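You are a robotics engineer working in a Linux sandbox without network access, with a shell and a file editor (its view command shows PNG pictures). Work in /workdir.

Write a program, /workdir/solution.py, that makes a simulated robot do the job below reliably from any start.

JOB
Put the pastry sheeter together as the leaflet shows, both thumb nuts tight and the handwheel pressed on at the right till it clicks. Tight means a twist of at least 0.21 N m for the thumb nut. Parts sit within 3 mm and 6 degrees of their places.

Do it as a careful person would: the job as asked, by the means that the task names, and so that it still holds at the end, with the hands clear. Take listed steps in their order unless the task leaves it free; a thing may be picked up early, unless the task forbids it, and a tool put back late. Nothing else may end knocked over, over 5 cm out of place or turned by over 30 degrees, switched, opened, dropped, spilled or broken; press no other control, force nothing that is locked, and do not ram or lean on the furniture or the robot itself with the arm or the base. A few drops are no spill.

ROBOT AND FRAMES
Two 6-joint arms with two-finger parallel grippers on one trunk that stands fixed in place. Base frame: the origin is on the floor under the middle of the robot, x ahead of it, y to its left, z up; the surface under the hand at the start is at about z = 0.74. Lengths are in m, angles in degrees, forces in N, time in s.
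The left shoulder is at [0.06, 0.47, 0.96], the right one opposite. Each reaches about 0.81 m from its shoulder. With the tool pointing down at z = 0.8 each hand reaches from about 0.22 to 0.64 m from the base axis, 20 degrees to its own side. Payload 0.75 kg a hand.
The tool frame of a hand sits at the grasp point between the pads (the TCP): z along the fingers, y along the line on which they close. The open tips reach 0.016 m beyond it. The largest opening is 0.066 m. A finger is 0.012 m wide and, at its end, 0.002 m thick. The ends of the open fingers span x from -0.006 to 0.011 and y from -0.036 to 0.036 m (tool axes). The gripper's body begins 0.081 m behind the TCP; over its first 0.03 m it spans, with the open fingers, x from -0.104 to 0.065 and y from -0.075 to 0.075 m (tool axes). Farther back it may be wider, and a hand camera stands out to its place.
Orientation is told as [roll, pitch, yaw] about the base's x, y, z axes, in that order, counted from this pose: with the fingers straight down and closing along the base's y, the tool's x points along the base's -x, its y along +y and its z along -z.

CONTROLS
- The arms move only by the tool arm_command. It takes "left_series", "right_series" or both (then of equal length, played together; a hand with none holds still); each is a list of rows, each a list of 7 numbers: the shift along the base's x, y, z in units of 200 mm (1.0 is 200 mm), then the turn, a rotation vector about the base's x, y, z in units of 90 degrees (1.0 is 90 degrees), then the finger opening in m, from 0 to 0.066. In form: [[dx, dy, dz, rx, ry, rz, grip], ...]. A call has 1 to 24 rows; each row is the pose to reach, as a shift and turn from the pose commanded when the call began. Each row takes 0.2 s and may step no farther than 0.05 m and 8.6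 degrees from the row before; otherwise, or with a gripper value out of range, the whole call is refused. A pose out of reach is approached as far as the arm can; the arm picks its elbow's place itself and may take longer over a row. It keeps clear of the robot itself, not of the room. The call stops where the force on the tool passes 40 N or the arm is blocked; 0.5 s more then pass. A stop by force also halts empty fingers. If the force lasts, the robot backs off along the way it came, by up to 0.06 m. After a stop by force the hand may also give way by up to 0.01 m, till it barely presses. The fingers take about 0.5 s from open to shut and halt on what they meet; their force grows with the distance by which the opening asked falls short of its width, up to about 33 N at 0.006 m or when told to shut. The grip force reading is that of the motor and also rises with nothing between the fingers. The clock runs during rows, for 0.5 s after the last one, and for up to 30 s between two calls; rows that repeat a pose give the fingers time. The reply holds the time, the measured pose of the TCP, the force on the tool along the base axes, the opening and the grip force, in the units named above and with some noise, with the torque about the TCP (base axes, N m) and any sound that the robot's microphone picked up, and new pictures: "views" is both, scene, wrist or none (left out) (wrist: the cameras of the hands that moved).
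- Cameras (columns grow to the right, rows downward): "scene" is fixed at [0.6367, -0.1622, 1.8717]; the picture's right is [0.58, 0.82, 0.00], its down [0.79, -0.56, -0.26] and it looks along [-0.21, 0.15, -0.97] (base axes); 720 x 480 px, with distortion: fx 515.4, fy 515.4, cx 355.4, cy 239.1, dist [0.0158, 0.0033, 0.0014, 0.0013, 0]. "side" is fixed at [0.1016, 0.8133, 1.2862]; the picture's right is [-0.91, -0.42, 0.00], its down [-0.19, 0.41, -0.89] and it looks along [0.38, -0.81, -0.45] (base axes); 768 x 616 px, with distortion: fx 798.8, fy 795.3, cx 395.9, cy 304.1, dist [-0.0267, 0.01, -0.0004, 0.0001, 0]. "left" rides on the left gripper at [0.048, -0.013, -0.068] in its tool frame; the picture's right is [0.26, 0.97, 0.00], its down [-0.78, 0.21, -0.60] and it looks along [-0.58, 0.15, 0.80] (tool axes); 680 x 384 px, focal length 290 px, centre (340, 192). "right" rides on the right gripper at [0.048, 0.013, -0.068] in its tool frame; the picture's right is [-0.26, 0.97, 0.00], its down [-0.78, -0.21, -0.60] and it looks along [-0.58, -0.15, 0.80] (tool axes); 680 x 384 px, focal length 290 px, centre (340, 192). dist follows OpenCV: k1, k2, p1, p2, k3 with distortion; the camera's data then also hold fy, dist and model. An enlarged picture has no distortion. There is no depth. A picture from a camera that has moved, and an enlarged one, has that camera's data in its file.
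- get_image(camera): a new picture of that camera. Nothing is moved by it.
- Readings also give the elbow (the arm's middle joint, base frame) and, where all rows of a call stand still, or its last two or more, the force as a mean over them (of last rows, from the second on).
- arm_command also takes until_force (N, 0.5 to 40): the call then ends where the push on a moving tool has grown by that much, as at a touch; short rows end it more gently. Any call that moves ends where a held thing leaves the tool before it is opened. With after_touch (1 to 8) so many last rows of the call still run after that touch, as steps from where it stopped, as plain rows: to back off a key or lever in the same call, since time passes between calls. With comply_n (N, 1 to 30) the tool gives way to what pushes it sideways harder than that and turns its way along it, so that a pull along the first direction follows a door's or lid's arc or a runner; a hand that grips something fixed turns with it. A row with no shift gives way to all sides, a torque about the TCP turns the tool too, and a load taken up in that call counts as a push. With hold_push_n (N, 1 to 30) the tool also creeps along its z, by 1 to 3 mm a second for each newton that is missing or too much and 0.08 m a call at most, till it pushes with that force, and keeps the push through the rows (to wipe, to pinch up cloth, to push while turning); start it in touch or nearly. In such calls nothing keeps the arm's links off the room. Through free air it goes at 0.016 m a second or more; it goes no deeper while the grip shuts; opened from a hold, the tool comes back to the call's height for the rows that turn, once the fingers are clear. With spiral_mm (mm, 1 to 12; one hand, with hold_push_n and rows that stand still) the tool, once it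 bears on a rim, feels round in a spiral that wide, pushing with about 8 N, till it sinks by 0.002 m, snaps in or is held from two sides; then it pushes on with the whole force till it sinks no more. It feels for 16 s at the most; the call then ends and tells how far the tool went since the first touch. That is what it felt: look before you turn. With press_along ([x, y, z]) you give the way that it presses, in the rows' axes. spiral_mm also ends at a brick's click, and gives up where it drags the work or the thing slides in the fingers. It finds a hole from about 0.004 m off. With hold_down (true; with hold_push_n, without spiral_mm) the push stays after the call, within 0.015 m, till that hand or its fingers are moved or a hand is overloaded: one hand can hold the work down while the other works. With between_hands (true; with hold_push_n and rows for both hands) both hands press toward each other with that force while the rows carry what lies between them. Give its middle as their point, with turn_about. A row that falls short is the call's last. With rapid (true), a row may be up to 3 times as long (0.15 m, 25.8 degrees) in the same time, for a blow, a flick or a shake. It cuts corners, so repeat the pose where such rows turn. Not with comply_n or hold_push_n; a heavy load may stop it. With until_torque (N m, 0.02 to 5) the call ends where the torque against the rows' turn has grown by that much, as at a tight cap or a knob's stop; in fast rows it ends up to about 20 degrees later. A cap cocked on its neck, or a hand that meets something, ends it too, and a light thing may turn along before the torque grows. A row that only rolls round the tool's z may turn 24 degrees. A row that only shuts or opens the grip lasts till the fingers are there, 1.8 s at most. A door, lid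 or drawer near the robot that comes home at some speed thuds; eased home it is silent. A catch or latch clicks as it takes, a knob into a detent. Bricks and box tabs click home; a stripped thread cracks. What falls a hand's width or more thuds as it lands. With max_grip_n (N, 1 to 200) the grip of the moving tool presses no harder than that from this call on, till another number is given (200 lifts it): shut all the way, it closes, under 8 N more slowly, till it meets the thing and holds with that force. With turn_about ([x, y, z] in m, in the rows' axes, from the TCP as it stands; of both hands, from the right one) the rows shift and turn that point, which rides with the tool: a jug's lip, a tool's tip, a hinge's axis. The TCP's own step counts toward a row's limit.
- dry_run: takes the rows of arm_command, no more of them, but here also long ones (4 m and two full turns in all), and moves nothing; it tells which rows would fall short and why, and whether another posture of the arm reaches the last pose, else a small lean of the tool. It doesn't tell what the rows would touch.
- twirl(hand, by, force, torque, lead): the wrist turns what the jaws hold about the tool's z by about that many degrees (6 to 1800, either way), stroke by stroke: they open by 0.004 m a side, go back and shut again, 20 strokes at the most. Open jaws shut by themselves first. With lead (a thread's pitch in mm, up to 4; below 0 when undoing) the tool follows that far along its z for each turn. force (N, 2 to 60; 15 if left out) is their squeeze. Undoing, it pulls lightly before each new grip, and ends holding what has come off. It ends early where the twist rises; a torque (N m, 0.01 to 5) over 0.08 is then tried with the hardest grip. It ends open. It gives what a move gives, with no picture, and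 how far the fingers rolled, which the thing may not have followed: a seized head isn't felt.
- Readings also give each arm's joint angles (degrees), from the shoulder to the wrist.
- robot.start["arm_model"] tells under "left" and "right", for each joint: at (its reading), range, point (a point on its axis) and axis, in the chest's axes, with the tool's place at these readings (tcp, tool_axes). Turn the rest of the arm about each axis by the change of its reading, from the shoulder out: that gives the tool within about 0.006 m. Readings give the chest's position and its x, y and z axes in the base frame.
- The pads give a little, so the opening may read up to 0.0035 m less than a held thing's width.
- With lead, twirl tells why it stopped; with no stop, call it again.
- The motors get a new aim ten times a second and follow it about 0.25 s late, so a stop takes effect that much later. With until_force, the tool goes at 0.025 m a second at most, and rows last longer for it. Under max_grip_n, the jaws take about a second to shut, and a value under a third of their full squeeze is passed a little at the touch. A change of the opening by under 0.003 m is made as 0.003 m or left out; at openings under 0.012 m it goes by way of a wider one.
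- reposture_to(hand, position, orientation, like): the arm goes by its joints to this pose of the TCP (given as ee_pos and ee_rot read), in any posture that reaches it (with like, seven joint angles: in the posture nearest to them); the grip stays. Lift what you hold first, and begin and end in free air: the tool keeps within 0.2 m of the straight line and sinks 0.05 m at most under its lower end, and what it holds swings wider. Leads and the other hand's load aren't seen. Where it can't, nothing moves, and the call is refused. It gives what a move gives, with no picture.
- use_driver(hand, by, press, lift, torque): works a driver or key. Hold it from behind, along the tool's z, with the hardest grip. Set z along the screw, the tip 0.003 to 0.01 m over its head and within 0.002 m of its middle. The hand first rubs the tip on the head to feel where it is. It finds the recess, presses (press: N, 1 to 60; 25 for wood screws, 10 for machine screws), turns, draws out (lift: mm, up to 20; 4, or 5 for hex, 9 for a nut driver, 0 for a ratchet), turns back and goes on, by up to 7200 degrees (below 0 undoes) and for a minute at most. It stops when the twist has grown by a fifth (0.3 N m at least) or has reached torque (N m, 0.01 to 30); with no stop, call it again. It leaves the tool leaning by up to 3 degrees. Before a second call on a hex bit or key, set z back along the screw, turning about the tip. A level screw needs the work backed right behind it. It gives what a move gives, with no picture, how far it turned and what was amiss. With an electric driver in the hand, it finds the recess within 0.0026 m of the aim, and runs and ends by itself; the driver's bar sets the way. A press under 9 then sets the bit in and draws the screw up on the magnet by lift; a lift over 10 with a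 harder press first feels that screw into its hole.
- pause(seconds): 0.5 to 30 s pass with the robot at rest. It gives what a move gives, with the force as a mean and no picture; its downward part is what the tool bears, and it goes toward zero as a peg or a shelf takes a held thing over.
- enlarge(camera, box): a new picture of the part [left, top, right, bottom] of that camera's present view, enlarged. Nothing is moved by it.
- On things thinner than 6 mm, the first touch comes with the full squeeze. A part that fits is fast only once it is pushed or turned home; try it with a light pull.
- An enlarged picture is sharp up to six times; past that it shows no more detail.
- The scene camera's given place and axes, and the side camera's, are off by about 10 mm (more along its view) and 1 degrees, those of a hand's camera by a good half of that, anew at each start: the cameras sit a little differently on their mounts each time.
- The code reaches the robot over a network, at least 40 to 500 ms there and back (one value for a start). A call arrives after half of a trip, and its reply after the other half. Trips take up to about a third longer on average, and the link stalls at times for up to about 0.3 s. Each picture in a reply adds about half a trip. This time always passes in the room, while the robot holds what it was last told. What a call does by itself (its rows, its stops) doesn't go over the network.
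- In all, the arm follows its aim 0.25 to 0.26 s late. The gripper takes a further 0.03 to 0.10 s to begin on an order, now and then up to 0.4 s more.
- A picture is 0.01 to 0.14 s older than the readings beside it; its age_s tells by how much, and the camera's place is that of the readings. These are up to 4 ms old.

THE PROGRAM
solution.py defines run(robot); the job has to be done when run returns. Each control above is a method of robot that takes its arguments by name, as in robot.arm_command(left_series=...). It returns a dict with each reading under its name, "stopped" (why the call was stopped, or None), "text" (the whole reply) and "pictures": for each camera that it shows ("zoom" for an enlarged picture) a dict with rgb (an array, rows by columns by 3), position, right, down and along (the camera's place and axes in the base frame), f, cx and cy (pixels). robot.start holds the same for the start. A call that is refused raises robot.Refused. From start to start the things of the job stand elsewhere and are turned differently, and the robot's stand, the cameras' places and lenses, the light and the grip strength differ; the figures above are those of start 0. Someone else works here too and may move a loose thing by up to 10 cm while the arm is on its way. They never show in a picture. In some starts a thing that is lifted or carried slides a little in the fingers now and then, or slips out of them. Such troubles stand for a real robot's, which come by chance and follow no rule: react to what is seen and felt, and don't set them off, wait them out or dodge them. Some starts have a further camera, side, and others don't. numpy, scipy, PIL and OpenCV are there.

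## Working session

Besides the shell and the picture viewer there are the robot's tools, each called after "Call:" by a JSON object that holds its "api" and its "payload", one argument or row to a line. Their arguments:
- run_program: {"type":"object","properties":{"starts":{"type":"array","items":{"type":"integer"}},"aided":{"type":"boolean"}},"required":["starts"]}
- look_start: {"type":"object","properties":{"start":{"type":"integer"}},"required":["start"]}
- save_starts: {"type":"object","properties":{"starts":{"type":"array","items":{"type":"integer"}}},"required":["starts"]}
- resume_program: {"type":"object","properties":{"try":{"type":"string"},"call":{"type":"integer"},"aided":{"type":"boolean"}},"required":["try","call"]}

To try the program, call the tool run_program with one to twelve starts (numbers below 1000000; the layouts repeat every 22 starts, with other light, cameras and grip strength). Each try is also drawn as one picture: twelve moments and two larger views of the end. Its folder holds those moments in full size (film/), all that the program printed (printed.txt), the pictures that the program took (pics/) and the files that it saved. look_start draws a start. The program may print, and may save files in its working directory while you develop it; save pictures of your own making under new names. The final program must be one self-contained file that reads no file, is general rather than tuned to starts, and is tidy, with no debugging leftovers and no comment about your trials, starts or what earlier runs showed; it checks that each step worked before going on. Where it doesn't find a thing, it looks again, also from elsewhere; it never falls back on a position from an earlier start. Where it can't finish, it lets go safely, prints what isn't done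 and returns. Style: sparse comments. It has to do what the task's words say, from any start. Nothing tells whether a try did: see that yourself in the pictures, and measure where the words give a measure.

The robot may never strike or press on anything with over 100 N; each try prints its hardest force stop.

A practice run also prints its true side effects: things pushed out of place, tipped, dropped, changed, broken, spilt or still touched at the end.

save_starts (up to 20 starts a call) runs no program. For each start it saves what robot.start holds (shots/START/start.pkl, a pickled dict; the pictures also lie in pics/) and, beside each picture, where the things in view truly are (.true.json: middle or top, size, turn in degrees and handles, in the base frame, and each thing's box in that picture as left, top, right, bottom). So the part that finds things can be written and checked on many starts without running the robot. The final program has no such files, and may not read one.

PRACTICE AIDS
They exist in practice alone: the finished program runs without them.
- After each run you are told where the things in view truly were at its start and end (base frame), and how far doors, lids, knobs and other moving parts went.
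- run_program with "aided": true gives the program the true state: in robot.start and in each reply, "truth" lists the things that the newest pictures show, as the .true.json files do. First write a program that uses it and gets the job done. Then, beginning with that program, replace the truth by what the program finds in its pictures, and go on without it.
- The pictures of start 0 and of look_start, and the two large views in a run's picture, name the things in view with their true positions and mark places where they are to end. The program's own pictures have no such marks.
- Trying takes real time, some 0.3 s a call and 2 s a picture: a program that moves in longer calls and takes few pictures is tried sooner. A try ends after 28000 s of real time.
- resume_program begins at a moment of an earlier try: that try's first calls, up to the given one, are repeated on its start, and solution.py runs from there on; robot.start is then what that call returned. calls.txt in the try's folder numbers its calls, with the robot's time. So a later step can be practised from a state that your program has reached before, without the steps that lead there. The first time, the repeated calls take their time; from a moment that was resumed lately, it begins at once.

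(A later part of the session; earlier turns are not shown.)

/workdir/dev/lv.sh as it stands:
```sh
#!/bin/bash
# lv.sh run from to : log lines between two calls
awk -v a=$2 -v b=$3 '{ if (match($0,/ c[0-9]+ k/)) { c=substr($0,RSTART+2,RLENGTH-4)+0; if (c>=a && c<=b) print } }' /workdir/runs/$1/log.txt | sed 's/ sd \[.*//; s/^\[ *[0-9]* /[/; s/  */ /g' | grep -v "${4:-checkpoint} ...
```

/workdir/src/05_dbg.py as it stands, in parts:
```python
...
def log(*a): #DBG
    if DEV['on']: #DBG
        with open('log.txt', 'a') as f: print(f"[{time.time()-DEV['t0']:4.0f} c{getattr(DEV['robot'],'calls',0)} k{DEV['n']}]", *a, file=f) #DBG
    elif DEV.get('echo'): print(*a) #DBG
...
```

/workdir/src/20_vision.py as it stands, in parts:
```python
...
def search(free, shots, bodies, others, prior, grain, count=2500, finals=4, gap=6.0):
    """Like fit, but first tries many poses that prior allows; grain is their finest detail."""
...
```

```bash
cd /workdir; grep -B4 '!.*left the tool' runs/0*/log.txt | grep 'plan\|!' | cut -c1-175; echo; dev/lv.sh 028_start43 176 192 'checkpoint\|sight\|==' 170; echo; python3 - <<'E'
import re,glob,numpy as np
for p in sorted(glob.glob('/workdir/runs/0[12]*/log.txt')):
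    n=0; big=[]; last=''
    for l in open(p):
        if ' plan ' in l: last=l.split(' plan ')[1].split(':')[0].split()[-1][:5]
        if ' shut ' in l: n+=1
        m=re.search(r'feel ([\d.]+) n (\d+).*?\[([^\]]*)\]',l)
        if m and float(m[1])>0.6 and int(m[2])>150:
            v=np.array(m[3].split(),float)
            if last in('beari','block','nut','handw') and (np.hypot(v[0],v[2])>2.5): big.append(f'{last}{v[[0,2,4]].round().astype(int).tolist()}'.replace(' ',''))
    if n>=4: print(p.split('/')[3],n,*big)
E
```

```text
runs/019_start0/log.txt-[1314 c451 k130]  plan back dough table: right g224 w2 cost 3.5 via 0 tilt [21] open 16 rel 1 
runs/019_start0/log.txt:[1318 c452 k130]    ! arm_command stopped in row 6 (right hand): the held thing left the tool; the commanded pose is now the measured one []
runs/022_start0/log.txt-[ 184 c72 k31]  plan finger guard: right g15 w3 cost 1.5 via 0 tilt [30, 30] open 16 rel 1 
runs/022_start0/log.txt:[ 206 c79 k32]    ! arm_command stopped in row 7 (right hand): the held thing left the tool; the commanded pose is now the measured one []
runs/028_start38/log.txt-[ 872 c361 k118]  plan back dough table: right g224 w24 cost 6.8 via 0 tilt [58] open 30 rel 1 
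runs/028_start38/log.txt:[ 880 c362 k118]    ! arm_command stopped in row 11 (right hand): the held thing left the tool; the commanded pose is now the measured one []
runs/028_start43/log.txt:[ 433 c178 k64]    ! arm_command stopped in row 8 (right hand): the held thing left the tool; the commanded pose is now the measured one []

[c176 k64] at grasp [ 0.26 -0.6 0.77 -0.09 0.17 0.1 ]
[c177 k64] shut 20.3 of 20.7 force 33.1 [ 1.3 -0.72 0.5 0.02 -0.22 0. ]
[c178 k64] ! arm_command stopped in row 8 (right hand): the held thing left the tool; the commanded pose is now the measured one []
[c178 k64] TROUBLE the right arm was stopped: stopped in row 8 (right hand): the held thing left the tool; the commanded pose is now the measured one
[c181 k64] adrift [ 1.64 -0.82 -1.56 -0.23 1.04 1.87]
[c184 k64] overview 0.75
[c185 k66] examine scene [-196. 114. 8.] [('lower bearing', 0.73)] p=[-193.6 114.3 -0.1] r=[ 0.1 0.5 31.3]
[c185 k66] plan right lower bearing: right g21 w21 cost 1.0 via 0 tilt [30, 30] open 34 rel 2 
[c189 k66] recheck lower bearing 0.74 0.74 n 570 p=[-192.6 115. -0.3] r=[ 0. 0.5 31.1] by [ 0.99 0.63 -0.19]
[c189 k66] identify 0.74 rank 1.91 vs 1.91 p=[-192.6 115. -0.3] r=[ 0. 0.5 31.1]
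[c190 k67] at grasp [-0.43 -0.4 1.64 0.07 -0.15 -0.11]
[c191 k67] shut 20.3 of 20.7 force 33.3 [ 0.36 0.05 1.54 0.01 -0.2 -0.05]

019_start0 15
019_start13 11
019_start7 27
022_start0 4
023_start12 6
024_start12 4
025_start13 4
025_start7 4
028_start25 5
028_start26 18
028_start28 18 nut[-1,4,1] nut[3,-1,5]
028_start33 8
028_start37 5
028_start38 14
028_start43 6
```

```bash
cd /workdir && wc -l src/* && cat dev/mk.sh && cat src/85_plan.py
```

```text
    93 src/00_math.py
    27 src/05_dbg.py
   162 src/10_shape.py
   245 src/20_vision.py
   134 src/30_kin.py
    61 src/35_hand.py
   274 src/40_parts.py
    55 src/50_terrain.py
   362 src/60_arm.py
   237 src/70_find.py
   154 src/80_cell.py
   237 src/85_plan.py
   179 src/88_handling.py
   260 src/90_job.py
  2480 total
#!/bin/bash
# mk.sh extra files... -> solution.py (dev build)
cd /workdir; (echo 'import os; os.environ.setdefault("OPENBLAS_NUM_THREADS","1")'; cat src/*.py dev/harness.py "$@") > solution.py; python3 -m py_compile solution.py
# ---------------------------------------------------------------- choosing grasps

HOVER, REGRASP = 0.045, 7.0
CRAMPED = [np.inf, 5, 1.2, 0.2, 0]


def backed_off(tools):
    """Tool poses drawn back from a grasp, half along the fingers and half upwards."""
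    tools = np.array(tools)
    tools[..., :3, 3] += HOVER * unit(Z - tools[..., :3, 2])
    return tools


def room(terrain, T, width):
    """How cramped the open hand is at T and on its way there, and the opening that suits."""
    out = backed_off(T)[:3, 3] - T[:3, 3]
    best, shut = (np.inf, 0), apply(T, hand_points(width)[:2 * len(FINGER_POINTS)])
    for spare, penalty in ((13 * MM, 0), (6 * MM, 0.7)):
        opening = min(width + spare, WIDE)
        if best[0] > penalty:
            hand = apply(T, hand_points(opening))
            level = terrain.clearance(np.vstack([hand, shut, hand[::2] + 0.25 * out, hand[1::2] + 0.6 * out]))
            if level and terrain.clearance(hand[::2] + out) > 2:
                best = min(best, (CRAMPED[level] + penalty, opening))
    return best


def blindness(arm, kind, grasp):
    """How uncertain the hand's camera leaves the ends of a part that is held by this grasp."""
    if arm not in grasp.doubts:
        fingers = Body(finger_shape(grasp.width), inv(arm.model.mount), margin=2.5 * MM)
        shot = Shot(grasp.T @ arm.model.mount, [arm.view], [fingers])
        P, t = shot.visible(arm.view, Body(kind.shape, pose()), (), 3)
        keep = arm.view.contains(arm.view.project(apply(inv(shot.T), P)), 15)
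        sight = P[keep] - shot.T[:3, 3]
        g = unit(np.cross(t[keep], sight)) * arm.view.f / norm(sight, axis=1, keepdims=True)
        J = np.hstack([g, np.cross(P[keep], g)]) / 3
        covariance = np.linalg.inv(J.T @ J + gripped(pose(), grasp.T, 1))
        slopes = [lever(pose(), end)[:3] for end in kind.ends]
        grasp.doubts[arm] = np.sqrt(max(np.linalg.eigvalsh(A @ covariance @ A.T)[-1] for A in slopes))
    return grasp.doubts[arm]


class Station:
    """A pose of a part, and what it costs each arm to hold it there by each grasp.

    The costs leave out the obstacles until refine has been called."""

    def __init__(self, T, turns, grasps, arms, seat=None, askew=0.8):
        self.grasps, self.arms, self.seat, self.exact = grasps, arms, seat, False
        poses = T @ turns
        tools = poses[:, None] @ np.array([g.T for g in grasps])
        twin, self.index = np.nonzero((tools[..., 2, 2] < -0.25) & (np.abs(tools[..., 2, 1]) < askew))
        tools = tools[twin, self.index]
        floor = 0 if T[2, 3] > 0 and beyond_mat(T[:3, 3])[0] < -0.05 else BENCH
        above = (tools[:, 2, :3] @ HAND_CORNERS.T).min(1) + tools[:, 2, 3] > floor
        self.poses, self.tools, self.index = poses[twin[above]], tools[above], self.index[above]
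        stops = [self.tools, backed_off(self.tools)]
        if seat:
            stops[1] = pose(-seat.way * (seat.gates[0] + 0.02)) @ self.tools
        self.strain = np.full((len(arms), len(self.tools)), np.inf)
        if len(self.tools):
            lean = (np.arccos(np.clip(-self.tools[:, 2, 2], -1, 1)) / (45 * DEG)) ** 2
            for i, arm in enumerate(arms):
                self.strain[i] = arm.postures(np.vstack(stops))[1].reshape(len(stops), -1).max(0)
            self.strain = self.strain * (1 if seat else 0.6) + 0.4 * lean + (seat.awkwardness(self.poses) if seat else 0)
        self.openings, self.releases = np.zeros((2, len(self.tools)))
        self._tabulate()

    def _tabulate(self):
        self.costs = np.full((len(self.arms), len(self.grasps)), np.inf)
        for costs, strain in zip(self.costs, self.strain):
            np.minimum.at(costs, self.index, strain)

    def refine(self, terrain, failures=()):
        for arm, tool in failures:
            alike = np.abs(np.einsum('nij,ij->nj', self.tools[:, :3, 1:3], tool[:3, 1:3])).min(1)
            self.strain[self.arms.index(arm)] += 3 * alike ** 12
        rises = np.unique(np.array([0.1, 0.5, 1]) * self.seat.drop) if self.seat else [0]
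        for k in np.flatnonzero(np.isfinite(self.strain).any(0)):
            best = np.inf
            for rise in rises:
                if best > 100 * rise:
                    T = moved(self.tools[k], -self.seat.way * rise) if rise else self.tools[k]
                    cost, opening = room(terrain, T, self.grasps[self.index[k]].width)
                    if cost + 100 * rise < best:
                        best, self.openings[k], self.releases[k] = cost + 100 * rise, opening, rise
            for strain, arm in zip(self.strain, self.arms):
                strain[k] += best if terrain.clearance(arm.forearm(self.tools[k])) == 4 else np.inf
                if self.seat and self.seat.kind.long and np.isfinite(strain[k]):
                    strain[k] += 0.7 * np.log(max(blindness(arm, self.seat.kind, self.grasps[self.index[k]]) / MM, 1)) ** 2
        self.exact = True
        self._tabulate()
        return self

    def hold(self, arm, grasp):
        k = np.where(self.index == grasp, self.strain[arm], np.inf).argmin()
        return Hold(self.poses[k], self.tools[k], self.openings[k], self.releases[k], self.seat)


class Hold:
    """Where a part is taken or left, how wide the fingers open there, and how early they let go."""

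    def __init__(self, T, tool, opening, release, seat):
        self.T, self.tool, self.opening, self.release, self.seat = T, tool, opening, release, seat


class Move:
    def __init__(self, arm, grasp, start, end, cost):
        self.arm, self.grasp, self.start, self.end, self.cost = arm, grasp, start, end, cost


def set_down_poses(place, part):
    """Poses in which the part can be left on free stretches of the mat, where both arms get near."""
    kind, cell = part.kind, 5
    free = Terrain(place.bodies(part) + [LEAFLET]).heights[1, ::cell, ::cell] < 0
    spare = cv2.distanceTransform(free.astype(np.uint8), cv2.DIST_L2, 5) * cell * MM
    xy = (np.mgrid[:free.shape[0], :free.shape[1]].transpose(1, 2, 0) * cell + CORNER) * MM
    inside = np.minimum(xy - np.array([MAT_X[0], MAT_Y[0]]) * MM, np.array([MAT_X[1], MAT_Y[1]]) * MM - xy).min(-1)
    spare[inside < (0.006 if kind.small else -0.02)] = 0
    far = np.array([norm(xy - arm.shoulder[:2], axis=-1) for arm in place.arms])
    rests = kind.rests[:3] if kind.small else kind.rests[:1] if part.T[2, 2] > 0.5 else kind.rests[::2]
    for heading in [h for rest in rests for h in kind.headings(rest, 12)]:
        foot = np.zeros((61, 61), np.uint8)
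        foot[tuple(np.round(apply(heading, kind.skin)[:, :2] / (cell * MM)).astype(int).T + 30)] = 1
        gap = np.minimum(cv2.erode(spare, foot), 0.045)
        vacant = (gap > 0.009) & (inside > 0.02)
        for rating, count, apart in ((far.max(0) - 2 * gap, 7, 0.035), (np.abs(far - 0.5).min(0) - 3 * gap, 4, 0.12)):
            for _ in range(count):
                if vacant.any():
                    spot = xy[vacant][rating[vacant].argmin()]
                    vacant &= norm(xy - spot, axis=-1) > apart
                    yield pose([*spot, 0]) @ heading


def nearest_spot(place, arm):
    """Where the arm most easily leaves its load on the mat."""
    part, terrain = arm.load, place.terrain()
    grasps = [Grasp(inv(part.T), arm.width, 0)]
    spots = [Station(T, part.kind.twins, grasps, [arm], askew=0.3).refine(terrain) for T in set_down_poses(place, part)]
    spots = [s for s in spots if np.isfinite(s.costs[0, 0])]
    if not spots:
        raise Trouble(f'there is no room to leave the {part.name}')
    return min(spots, key=lambda s: s.costs[0, 0]).hold(0, 0)


def plan(place, part, seat, holder=None):
    """The next move that brings the part towards its seat, by way of the mat if need be.

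    With a holder the part is in that arm's hand already."""
    kind, arms, terrain = part.kind, place.arms, place.terrain(part)
    grasps = kind.grasps + ([Grasp(inv(holder.load.T), holder.width, 0)] if holder else [])
    grip = np.array([g.cost for g in grasps])
    goal = Station(seat.T, seat.turns, grasps, arms, seat).refine(terrain, seat.failures)
    if holder:
        start, first = None, np.full(goal.costs.shape, np.inf)
        first[arms.index(holder), -1] = 0
    else:
        start = Station(part.T, kind.twins, grasps, arms).refine(terrain, part.failures)
        first = start.costs + grip
    spots = []
    if (first + goal.costs).min() > first.min() + (grip + goal.costs).min() + REGRASP and np.isfinite(first).any():
        spots = [Station(T, kind.twins, grasps, arms, askew=0.2) for T in set_down_poses(place, part)]
    while True:
        tables = np.array([s.costs for s in spots] + [np.full(first.shape, np.inf)])
        to_go, lying = [goal.costs], []
        for _ in range(3):
            lying.append((tables + grip + to_go[-1]).min((1, 2)) + REGRASP)
            to_go.append(np.minimum(to_go[-1], (tables + lying[-1][:, None, None]).min(0)))
        total = first + to_go[-1]
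        if np.isinf(total.min()):
            raise Trouble(f'no grasp takes the {kind.name} to its place')
        arm, grasp = held = np.unravel_index(total.argmin(), total.shape)
        route = []
        for k in (2, 1, 0):
            if to_go[k + 1][held] < to_go[k][held]:
                spot = (tables[:, held[0], held[1]] + lying[k]).argmin()
                route.append(spots[spot])
                held = np.unravel_index((tables[spot] + grip + to_go[k]).argmin(), total.shape)
        if all(s.exact for s in route):
            move = Move(arms[arm], grasps[grasp], start and start.hold(arm, grasp), (route + [goal])[0].hold(arm, grasp), total.min())
            log(f' plan {seat.label}: {move.arm.side} g{grasp} w{move.grasp.width/MM:.0f} cost {move.cost:.1f} via {len(route)}', #DBG
                'tilt', [round(np.degrees(np.arccos(-(h.T @ move.grasp.T)[2, 2]))) for h in (move.start, move.end) if h], #DBG
                f'open {move.end.opening/MM:.0f} rel {move.end.release/MM:.0f}', tell(move.end.T) if route else '') #DBG
            return move
        for spot in route:
            if not spot.exact:
                spot.refine(terrain)


def pressing_pose(place, wheel):
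    """The arm and its tool pose that set the shut fingertips on the middle of the wheel most stiffly."""
    angles = np.array(list(itertools.product(range(-45, 46, 15), range(35, 81, 5), range(0, 360, 15))))
    tools = np.tile(np.eye(4), (len(angles), 1, 1))
    tools[:, :3, :3] = Rotation.from_euler('ZXZ', angles, True).as_matrix() @ DOWN
    tools[:, :3, 3] = apply(wheel.T, -8 * MM * Y) - tools[:, :3, :3] @ TIP
    terrain, hand, best = place.terrain(wheel), hand_points(0), (np.inf, None, None)
    for arm in place.arms:
        arm.fix = np.eye(4)
        costs = np.maximum(*(arm.postures(pose(y * Y) @ tools)[1] for y in (-0.05, 0.01))) + 4 * (1 - tools[:, 1, 2] ** 2)
        for k in np.argsort(costs):
            if costs[k] >= best[0]:
                break
            points = apply(tools[k], hand[hand[:, 2] < 8 * MM])
            level = min(terrain.clearance(points), (wheel.distance(points).min() > MARGINS).sum())
            if terrain.clearance(arm.forearm(tools[k])) == 4 and costs[k] + CRAMPED[level] < best[0]:
                best = costs[k] + CRAMPED[level], arm, tools[k]
                log(' pressing', arm.side, angles[k], f'{costs[k]:.1f} level {level}') #DBG
    if best[1] is None:
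        raise Trouble('no hand can press on the handwheel')
    return best[1:]


def widest_stroke(place, nut, seat):
    """The arm and its tool poses that turn a seated nut farthest clockwise, leaning least."""
    terrain, best = place.terrain(nut), (-np.inf, None, None)
    for arm, tilt in itertools.product(place.arms, range(-60, 66, 5)):
        arm.fix = np.eye(4)
        grasp = at(0, 0, 12.5, turn(Y * tilt * DEG) @ DOWN) @ at(-3, 0, -10)
        tools = np.array([seat.T @ inv(spin) @ grasp for spin in spins(Z, 48)] * 2)
        q, cost = arm.postures(tools)
        cost = np.maximum(cost, arm.postures(pose(0.03 * Z) @ tools)[1])
        for k in np.flatnonzero(cost[:48] < 4):
            if terrain.clearance(apply(tools[k], hand_points(0.042))) < 2 or terrain.clearance(arm.forearm(tools[k])) < 4:
                cost[k::48] = np.inf
        for first, count in itertools.product(range(48), range(8, 12)):
            run = slice(first, first + count)
            pace = np.abs(np.diff(q[run], axis=0)).max() / (7.5 * DEG)
            if cost[run].max() < 4 and pace < 2.5:
                rating = 4 * np.log(count) - cost[run].max() - pace - (tilt / 40) ** 2 - (tilt < 0)
                best = max(best, (rating, arm, tools[run]), key=lambda b: b[0])
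    if best[1] is None:
        raise Trouble(f'no hand can turn the {seat.label}')
    log(f' stroke {best[1].side} {best[0]:.1f} n {len(best[2])} tilt', round(np.degrees(np.arccos(-best[2][0][2, 2]))), 'cam up', best[2][0][2, 0] > 0) #DBG
    return best[1:]
```

```bash
cd /workdir && cat src/88_handling.py
```

```text
# ---------------------------------------------------------------- taking and leaving parts

class Handling(Workplace):

    def loose(self, kind):
        return [p for p in self.parts if p.kind is kind and not p.seat]

    def find(self, *kinds):
        """Looks for the missing parts of these kinds, first from the fixed camera and then from the hands."""
        self.hunt(self.overview(), 'scene', self.kinds.values())
        for x, y in itertools.product((-0.14, 0.07), (0.36, 0.12, -0.12, -0.36)):
            if not any(map(self.missing, kinds)):
                break
            arm = self.look_at(np.array([x, y, 0]), (0.28, 0.4), lambda camera: -2 * camera[2, 2])
            if arm:
                self.hunt(arm.shoot(), arm.side, self.kinds.values())

    def look_at(self, place, distances, rating):
        """Brings a free hand's camera to bear on a place from the pose that rates best. Returns that arm."""
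        views = [(rating(camera) - 0.3 * cost - 0.3 * arm.parked, arm, q) for arm in self.arms if not arm.load
                 for q, cost, camera in self.viewpoints(arm, place, distances, 0.05)]
        if not views:
            return None
        _, arm, q = max(views, key=lambda v: v[0])
        self.take_turn(arm)
        arm.travel(q, self.terrain(), WIDE)
        return arm

    def recheck(self, arm, part):
        """Looks at a loose part from close by, and finds it again if it has moved a little."""
        kind, place = part.kind, part.centre
        shot = arm.shoot(around(place, min(kind.shape.radius, 0.06) + 0.006))
        others = self.bodies(part)
        located = search(part, [shot], [part], others, resting(part, 3 * MM, 3 * DEG, 2 * MM), 0.8 * MM, 800, 2, 4)
        merit, rank = appraise(shot, part, located, others, 0.75)
        log(f' recheck {part.name} {located.score:.2f} {merit:.2f} n {located.count}', tell(part.T), 'by', (part.centre - place) / MM) #DBG
        if merit < 0.6 or kind.small and place[2] < 0.03:
            other = identify(shot, kind, place, 0.016 if kind.small else 0.04, others, 0.7)
            log(f'   identify {other[1]:.2f} rank {other[0]:.2f} vs {rank:.2f}', other[2] and tell(other[2].T)) #DBG
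            if other[0] > 1.03 * rank:
                merit, part.T = other[1], other[2].T
        keep('recheck', shot, [part], others) #DBG
        if merit < 0.42:
            self.parts.remove(part)
            raise Trouble(f'the {kind.name} is no longer where it was')

    def approach(self, part, seat):
        """Brings a hand near the part, with a plan that suits the part's true pose."""
        move = plan(self, part, seat)
        for _ in range(4):
            self.take_turn(move.arm)
            part.failures.append((move.arm, move.start.T @ move.grasp.T))
            move.arm.go(backed_off(move.start.T @ move.grasp.T), self.terrain(), move.start.opening)
            part.failures.pop()
            self.recheck(move.arm, part)
            T, angle = part.kind.likeness(part.T, move.start.T)
            shift = norm(offset(T @ move.grasp.T, move.start.T @ move.grasp.T)[:3])
            if angle < 12 * DEG and shift < 8 * MM:
                cramped, move.start.opening = room(self.terrain(part), T @ move.grasp.T, move.grasp.width)
                if cramped < 3 or shift < 2 * MM and np.isfinite(cramped):
                    move.start.T = T
                    return move
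            move = plan(self, part, seat)
        raise Trouble(f'the {part.name} keeps eluding the hand')

    def pick(self, part, move):
        arm, T = move.arm, move.start.T @ move.grasp.T
        part.failures.append((arm, T))
        arm.line(moved(T, 0.7 * offset(backed_off(T), T)), moved(T, 1.0 * MM * Z), grip=move.start.opening)
        miss = arm.reach(T, 2.2 * MM, 4)
        log(f' at grasp', offset(arm.tool, T) / UNITS) #DBG
        if miss < 3.5 * MM:
            arm.set_grip(0)
        log(f' shut {arm.opening/MM:.1f} of {move.grasp.width/MM:.1f} force', arm.reply[arm.side + '_gripper_force'], offset(arm.tool, T) / UNITS) #DBG
        if miss >= 3.5 * MM or not arm.spans(move.grasp.width):
            arm.set_grip(max(move.start.opening, min(arm.opening + 6 * MM, WIDE)))
            arm.line(backed_off(T))
            raise Trouble(f'the fingers missed the {part.name}')
        self.parts.remove(part)
        load = inv(arm.tool) @ move.start.T
        load[1, 3] -= (inv(arm.tool) @ T)[1, 3]
        arm.take(Part(part.kind, load), move.grasp.width)
        lifted = arm.above(moved(arm.tool, 0.04 * Z), self.terrain(), 1)
        arm.line(lifted, free=False)
        self.feel(arm, arm.shoot(arm.load_box()))

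    def fetch(self, seat):
        """Picks up a part for the seat, first one that lies askew in it. Returns the arm that holds it."""
        if self.missing(seat.kind):
            self.find(seat.kind)
        if not self.loose(seat.kind):
            raise Trouble(f'no {seat.kind.name} is in sight')
        part = min(self.loose(seat.kind), key=lambda p: (norm(p.centre[:2] - seat.T[:2, 3]) > 0.04, p.tries // 2, -p.centre[1]))
        part.tries += 1
        move = self.approach(part, seat)
        self.pick(part, move)
        return move.arm

    def feel(self, arm, shot, settled=False):
        """Finds how the part sits between the fingers. Returns how far it has shifted."""
        if arm.opening < 0.8 * MM:
            raise Trouble(f'the {arm.load.name} has slipped out')
        tool = shot.T @ inv(arm.model.mount)
        part, bare = Part(arm.load.kind, tool @ arm.load.T), Shot(shot.T, shot.views, shot.riders[:1])
        start, best = part.T, None
        for scale in (0.4, 1, 4, 8)[not settled:]:
            part.T = start
            prior = gripped(start, tool, scale)
            located = search(part, [bare], [part], self.bodies(), prior, 0.7 * MM * scale ** 0.5, int(600 * scale ** 0.8), 2, 4)
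            if best is None or located.score > best.score + 0.05:
                best = located
            if best.score > max(0.6, arm.load.score - 0.12):
                break
        part.T = best.T
        log(f' feel {best.score:.2f} n {best.count} scale {scale}', offset(inv(tool) @ best.T, arm.load.T) / UNITS, 'sd', np.sqrt(np.diag(np.linalg.inv(best.information))) / UNITS) #DBG
        keep('feel', bare, [part], self.bodies()) #DBG
        if best.score < 0.3:
            raise Trouble(f'the {part.name} cannot be made out in the hand')
        arm.load.T, arm.load.score = inv(tool) @ best.T, best.score
        shot.riders = arm.riders()
        return norm(apply(best.T @ inv(start) @ tool, -0.07 * Z) - apply(tool, -0.07 * Z))

    def feel_steady(self, arm, shot):
        if self.feel(arm, shot, True) > 7 * MM:
            raise Trouble(f'the {arm.load.name} has shifted in the fingers')

    def let_go(self, arm, opening):
        """Opens the fingers and draws the hand back. Returns the part."""
        part = Part(arm.load.kind, arm.tool @ arm.load.T)
        here = arm.tool
        arm.line(here, free=False)
        arm.set_grip(opening)
        arm.take(None, 0)
        self.parts.append(part)
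        arm.line(backed_off(here), free=False)
        return part

    def set_down(self, arm, hold):
        arm.hover(moved(hold.T @ inv(arm.load.T), 0.025 * Z), self.terrain())
        self.feel_steady(arm, arm.shoot(arm.load_box()))
        T = hold.T @ inv(arm.load.T)
        arm.reach(moved(T, 6 * MM * Z), 1.5 * MM, 2)
        arm.line(moved(T, -4 * MM * Z), pace=0.004, free=False)
        log(' set down', offset(arm.tool, T) / UNITS) #DBG
        part = self.let_go(arm, hold.opening)
        part.T = pose(part.T[:3, 3] * [1, 1, 0] + hold.T[2, 3] * Z, hold.T[:3, :3])

    def recover(self):
        """Draws the hands up into free air after trouble, and sees what they still hold."""
        for arm in self.arms:
            arm.adrift = True
            if arm.load and not arm.spans(arm.width):
                arm.set_grip(0)
                if arm.opening < 0.8 * MM:
                    arm.take(None, 0)
                arm.width = arm.opening + 0.8 * MM
            if not arm.load and arm.opening > arm.grip + 4 * MM:
                arm.set_grip(arm.opening + 8 * MM)
            if not arm.parked:
                clear = arm.above(arm.tool, self.terrain(), 2)
                if clear[2, 3] > arm.tool[2, 3]:
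                    arm.line(clear, free=False)
            if arm.load:
                self.feel(arm, arm.shoot(arm.load_box()), True)

    def stand_back(self):
        """Sets down whatever is still held and parks both arms."""
        for attempt in range(4):
            try:
                if attempt:
                    self.recover()
                for arm in self.arms:
                    if arm.load:
                        self.set_down(arm, nearest_spot(self, arm))
                return self.take_turn(None)
            except (Trouble, self.robot.Refused) as trouble:
                print(f'While standing back: {trouble}.')
```

```bash
cd /workdir && cat src/90_job.py
```

```text
# ---------------------------------------------------------------- the job

PITCH = 1.25 * MM
TIGHT = 0.24
PATIENCE = 8


class Fitting:
    """A held part on its way into its seat; heights are distances still to go."""

    def __init__(self, arm, hold):
        self.arm, self.hold, self.seat = arm, hold, hold.seat

    def tool(self, height, lean=0.0):
        return pose(self.seat.lean * lean - self.seat.way * height) @ self.hold.T @ inv(self.arm.load.T)

    def height(self):
        ends = self.seat.kind.ends
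        return ((apply(self.hold.T, ends) - apply(self.arm.tool @ self.arm.load.T, ends)) @ self.seat.way).max()

    def error(self): #DBG
        return offset(self.arm.tool @ self.arm.load.T, self.hold.T) / UNITS #DBG

    def poise(self, height, lean):
        """Stops short of a gate, with the arm's heading right; the other joints move on the way in."""
        for _ in range(3):
            path = self.arm.trace([self.tool(height, lean)])
            self.arm.follow(path, 0.011)
            log('  above', self.error()) #DBG
            if abs(self.arm.q[0] - path[-1][0]) < 0.07 * DEG:
                break


class Job(Handling):

    def align(self, arm, seat, thorough=False):
        """Measures the held part and the sheeter in one shot, or the sheeter from aside if it is hidden."""
        shot = arm.shoot(np.vstack([arm.load_box(), arm.load_box() + seat.way * 0.03]))
        self.feel_steady(arm, shot)
        if arm.sight(shot, [FRAME], self.bodies()) > 150 or not thorough:
            return
        here, terrain, vantages = arm.tool, self.terrain(), []
        for step in itertools.product((-0.06, 0, 0.06), (-0.08, 0, 0.08), [0.025]):
            T = moved(here, np.array(step))
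            if arm.postures(T[None])[1][0] < 4 and terrain.clearance(arm.outline(moved(T, -0.02 * Z), arm.opening)) == 4:
                aside = Shot(T @ arm.model.mount, shot.views[:1], shot.riders)
                vantages.append((len(aside.visible(shot.views[0], FRAME, self.bodies())[0]), T))
        if vantages:
            arm.line(moved(here, 0.012 * Z), max(vantages, key=lambda v: v[0])[1], pace=0.02)
            arm.sight(arm.shoot(FRAME.shape.vertices), [FRAME], self.bodies())
            arm.line(moved(here, 0.012 * Z), pace=0.02)

    def enter(self, fitting, gate):
        """Tries the part against the guides, lightly, until it slips in between them."""
        arm, seat = fitting.arm, fitting.seat
        inside = max(gate - 7 * MM, fitting.hold.release - 3 * MM)
        fresh = fitting.height() < gate + 0.05
        for attempt in range(10):
            fitting.poise(gate + 6 * MM + 5 * norm(seat.lean), -2)
            if not fresh:
                self.align(arm, seat)
                if norm(np.cross(offset(fitting.tool(0, -2), arm.tool)[:3], seat.way)) > 1.2 * MM:
                    fitting.poise(gate + 6 * MM + 5 * norm(seat.lean), -2)
            ramp = [fitting.tool(gate + 5 * MM, -2), fitting.tool(gate + 1.5 * MM, 1.2)] if seat.lean.any() else []
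            arm.line(*ramp, fitting.tool(inside, 0.8), pace=0.004, free=False)
            log('  peck ', fitting.error()) #DBG
            if seat.kind.long:
                self.feel(arm, arm.shoot(arm.load_box()), True)
            if fitting.height() < gate - 2.5 * MM:
                return
            if norm(offset(fitting.tool(0), fitting.hold.tool)[3:]) > 8 * DEG:
                raise Trouble(f'the {seat.label} has turned in the fingers')
            arm.line(moved(arm.tool, -0.008 * seat.way), fitting.tool(gate + 0.012 + 5 * norm(seat.lean), -2))
            fresh = attempt % 3 != 1
        raise Trouble(f'the {seat.label} does not enter')

    def slide_in(self, fitting):
        arm, seat = fitting.arm, fitting.seat
        for gate in seat.gates:
            self.enter(fitting, gate)
        if seat.label in STOP_AT: raise Halt() #DBG
        depth = max(fitting.hold.release, seat.short)
        for push in (0, 5, 12, 20):
            arm.line(fitting.tool(fitting.hold.release - push * MM), pace=0.004 if seat.short else 0.008, free=False)
            log('  down ', push, fitting.error()) #DBG
            if fitting.height() < depth + 2 * MM:
                return
        if fitting.height() > min(depth + 6 * MM, seat.gates[-1] - 3 * MM):
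            raise Trouble(f'the {seat.label} sticks on the way in')

    def insert(self, arm, hold):
        seat, fitting = hold.seat, Fitting(arm, hold)
        clear = seat.gates[0] + 0.014
        arm.hover(fitting.tool(clear), self.terrain())
        self.align(arm, seat, True)
        arm.heard.clear()
        try:
            self.slide_in(fitting)
        except Trouble:
            arm.line(moved(arm.tool, -seat.way * max(clear - fitting.height(), 0.005)), free=False)
            raise
        part = self.let_go(arm, hold.opening)
        part.seat = seat
        self.inspect(arm, part, not seat.short or arm.clicked and not seat.way[2])

    def measure(self, shots, part, home):
        """Fits a part that was left at its seat. Returns the score, whether it sits right, and whether that is sure."""
        seat, others, best = part.seat, self.bodies(part), None
        gap = np.clip(seat.distance(part.T), 0, 0 if home else seat.gates[-1])
        expected = moved(seat.nearest(part.T), -seat.way * gap)
        for scale in (1, 3):
            part.T = expected
            prior = stiffness((1 + 2 * np.abs(seat.way)) * MM * scale, (2 + 10 * seat.axle) * DEG * scale)
            located = search(part, shots, [part], others, prior, 0.7 * MM * scale ** 0.5, 600 * scale, 2, 4)
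            if best is None or located.score > best.score + 0.05:
                best = located
            if best.score > 0.65:
                break
        part.T = best.T
        seated = seat.nearest(part.T)
        gap = np.clip(seat.distance(part.T), 0, 0 if home else seat.gates[-1] - 5.5 * MM)
        shift = norm(part.centre - apply(seated, part.shape.centre) + seat.way * gap)
        slant, spread = norm(offset(part.T, seated)[3:]), np.sqrt(np.trace(np.linalg.inv(best.information)[:3, :3]))
        log(f' inspect {seat.label} {best.score:.2f} n {best.count}', offset(part.T, seated) / UNITS, 'sd', np.sqrt(np.diag(np.linalg.inv(best.information))) / UNITS) #DBG
        keep('inspect', shots[-1], [part], others) #DBG
        upright = slant < (3.5 if not seat.short else 5.5 if home else 10) * DEG
        return best.score, best.score > 0.45 and shift < 2.4 * MM and upright, shift + 2 * spread < 3 * MM

    def inspect(self, arm, part, home):
        """Makes sure that a part is at home in its seat, or else that it is well on its way."""
        seat, shots = part.seat, []

        def rating(camera):
            sights = [unit(part.centre - T[:3, 3]) for T in [camera] + [s.T for s in shots]]
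            aside = Shot(camera, shots[0].views[:1], shots[0].riders)
            seen = len(aside.visible(aside.views[0], part, self.bodies(), 2)[0])
            return np.log(seen + 1) + 2 * norm(np.cross(sights[0], seat.way)) + norm(np.cross(sights[0], sights[1:]), axis=1).min()

        while arm:
            shots.append(arm.shoot(apply(seat.nearest(part.T), part.shape.vertices)))
            arm.sight(shots[-1], [FRAME], self.bodies())
            score, right, sure = self.measure(shots, part, home)
            if right and (sure or len(shots) > 1) or len(shots) > 2:
                break
            arm = self.look_at(part.centre, (0.17, 0.26), rating)
        if not right:
            part.seat = None
            if score < 0.45:
                self.parts.remove(part)
            raise Trouble(f'the {seat.label} does not sit right')
        seat.done = home

    def twist(self, arm, tools, axis):
        """The twist that a nut holds out in a slow stroke, less the friction of the arm's joints."""
        arm.set_grip(0.04)
        arm.line(*tools[::-1], pace=0.02)
        readings = []
        for k in range(1, 13):
            arm.line(moved(tools[0], np.r_[0, 0, 0, -4 * k * DEG * Z], axis), free=False)
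            readings.append(arm.wrench(axis)[1][2])
            if k == 3:
                arm.set_grip(0)
        arm.set_grip(0.04)
        log('  twists', np.array(readings)) #DBG
        return np.mean(sorted(readings)[-2:]) - np.mean(readings[:3])

    def screw(self, nut):
        """Turns a nut down its stud until the pads slip on it."""
        seat = nut.seat
        arm, tools = widest_stroke(self, nut, seat)
        axis, height = seat.T[:3, 3], np.clip(seat.distance(nut.T), 0, seat.short + 1 * MM)
        gain, twists = PITCH * (len(tools) - 1) / 48, []
        self.take_turn(arm)
        arm.go(backed_off(moved(tools[-1], height * Z)), self.terrain(), 0.04)
        arm.sight(arm.shoot(), [FRAME], self.bodies())
        arm.reach(moved(tools[-1], height * Z), 2 * MM)
        while height > -1.5 * MM and not (len(twists) > 5 and min(twists[-2:]) > np.median(twists) + 0.1):
            height -= gain
            poses, path = pose(max(height, 0) * Z) @ tools, [arm.q]
            for T in poses[::-1]:
                path.insert(0, arm.readings(T, path[0]))
            arm.stroke(path[:-1], 0.04)
            if not arm.spans(28.5 * MM):
                break
            nut.T = moved(seat.T, max(height, 0) * Z)
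            twists.append(arm.wrench(axis)[1][2])
        log(f'  strokes {len(twists)} h {height/MM:.1f} op {arm.opening/MM:.1f}', np.array(twists)) #DBG
        twist = self.twist(arm, poses, axis)
        arm.line(backed_off(arm.tool))
        self.inspect(arm, nut, twist > TIGHT)
        if not seat.done:
            raise Trouble(f'the {seat.label} holds only {twist:.2f} N m')
        print(f'The {seat.label} holds {twist:.2f} N m.')

    def press_home(self, wheel):
        """Presses on the middle of the wheel, harder step by step, until it clicks."""
        arm, T = pressing_pose(self, wheel)
        self.take_turn(arm)
        arm.go(moved(T, -0.045 * Y), self.terrain(), 0)
        arm.sight(arm.shoot(), [FRAME], self.bodies())
        arm.reach(moved(T, -6 * MM * Y), 2 * MM)
        arm.heard.clear()
        try:
            for force in range(2, 36, 3):
                arm.press(moved(T, Y * max(offset(arm.tool, T)[1], 0)), force * Y)
                if arm.clicked or norm(offset(arm.tool, T)[:3:2]) > 7 * MM:
                    break
        finally:
            arm.line(arm.tool, moved(T, -0.045 * Y), free=False, grip=0)
        self.inspect(arm, wheel, arm.clicked)
        if not wheel.seat.done:
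            raise Trouble('the handwheel has not clicked')
        print('The handwheel has clicked.')

    def advance(self, seat):
        """Takes the next step towards filling a seat."""
        for part in self.parts:
            if part.seat is seat and seat.short:
                return self.screw(part) if seat.way[2] else self.press_home(part)
            if part.seat is seat:
                return self.inspect(self.look_at(part.centre, (0.17, 0.26), lambda camera: 0), part, True)
        arm = next((a for a in self.arms if a.load), None) or self.fetch(seat)
        move = plan(self, arm.load, seat, arm)
        return (self.insert if move.end.seat else self.set_down)(arm, move.end)

    def fill(self, seat):
        troubles, upset = [], False
        for _ in range(20):
            log('==', seat.label) #DBG
            try:
                if upset:
                    upset = False
                    self.recover()
                upset = True
                self.advance(seat)
                upset = False
            except Trouble as trouble:
                log('TROUBLE', trouble) #DBG
                troubles.append(trouble)
            checkpoint(self) #DBG
            if seat.done:
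                return
            if len(troubles) > PATIENCE:
                raise troubles[-1]
        raise Trouble(f'the {seat.label} gets no nearer to its place')


def run(robot):
    job = Job(robot)
    try:
        job.set_up()
        job.find(*job.kinds.values())
        checkpoint(job) #DBG
        for seat in job.seats:
            job.fill(seat)
    except (Trouble, robot.Refused) as trouble:
        print(f'Giving up: {trouble}.')
    job.stand_back()
    undone = [seat.label for seat in job.seats if not seat.done]
    print(f'Not done: {", ".join(undone)}.' if undone else 'The sheeter is put together.')
```

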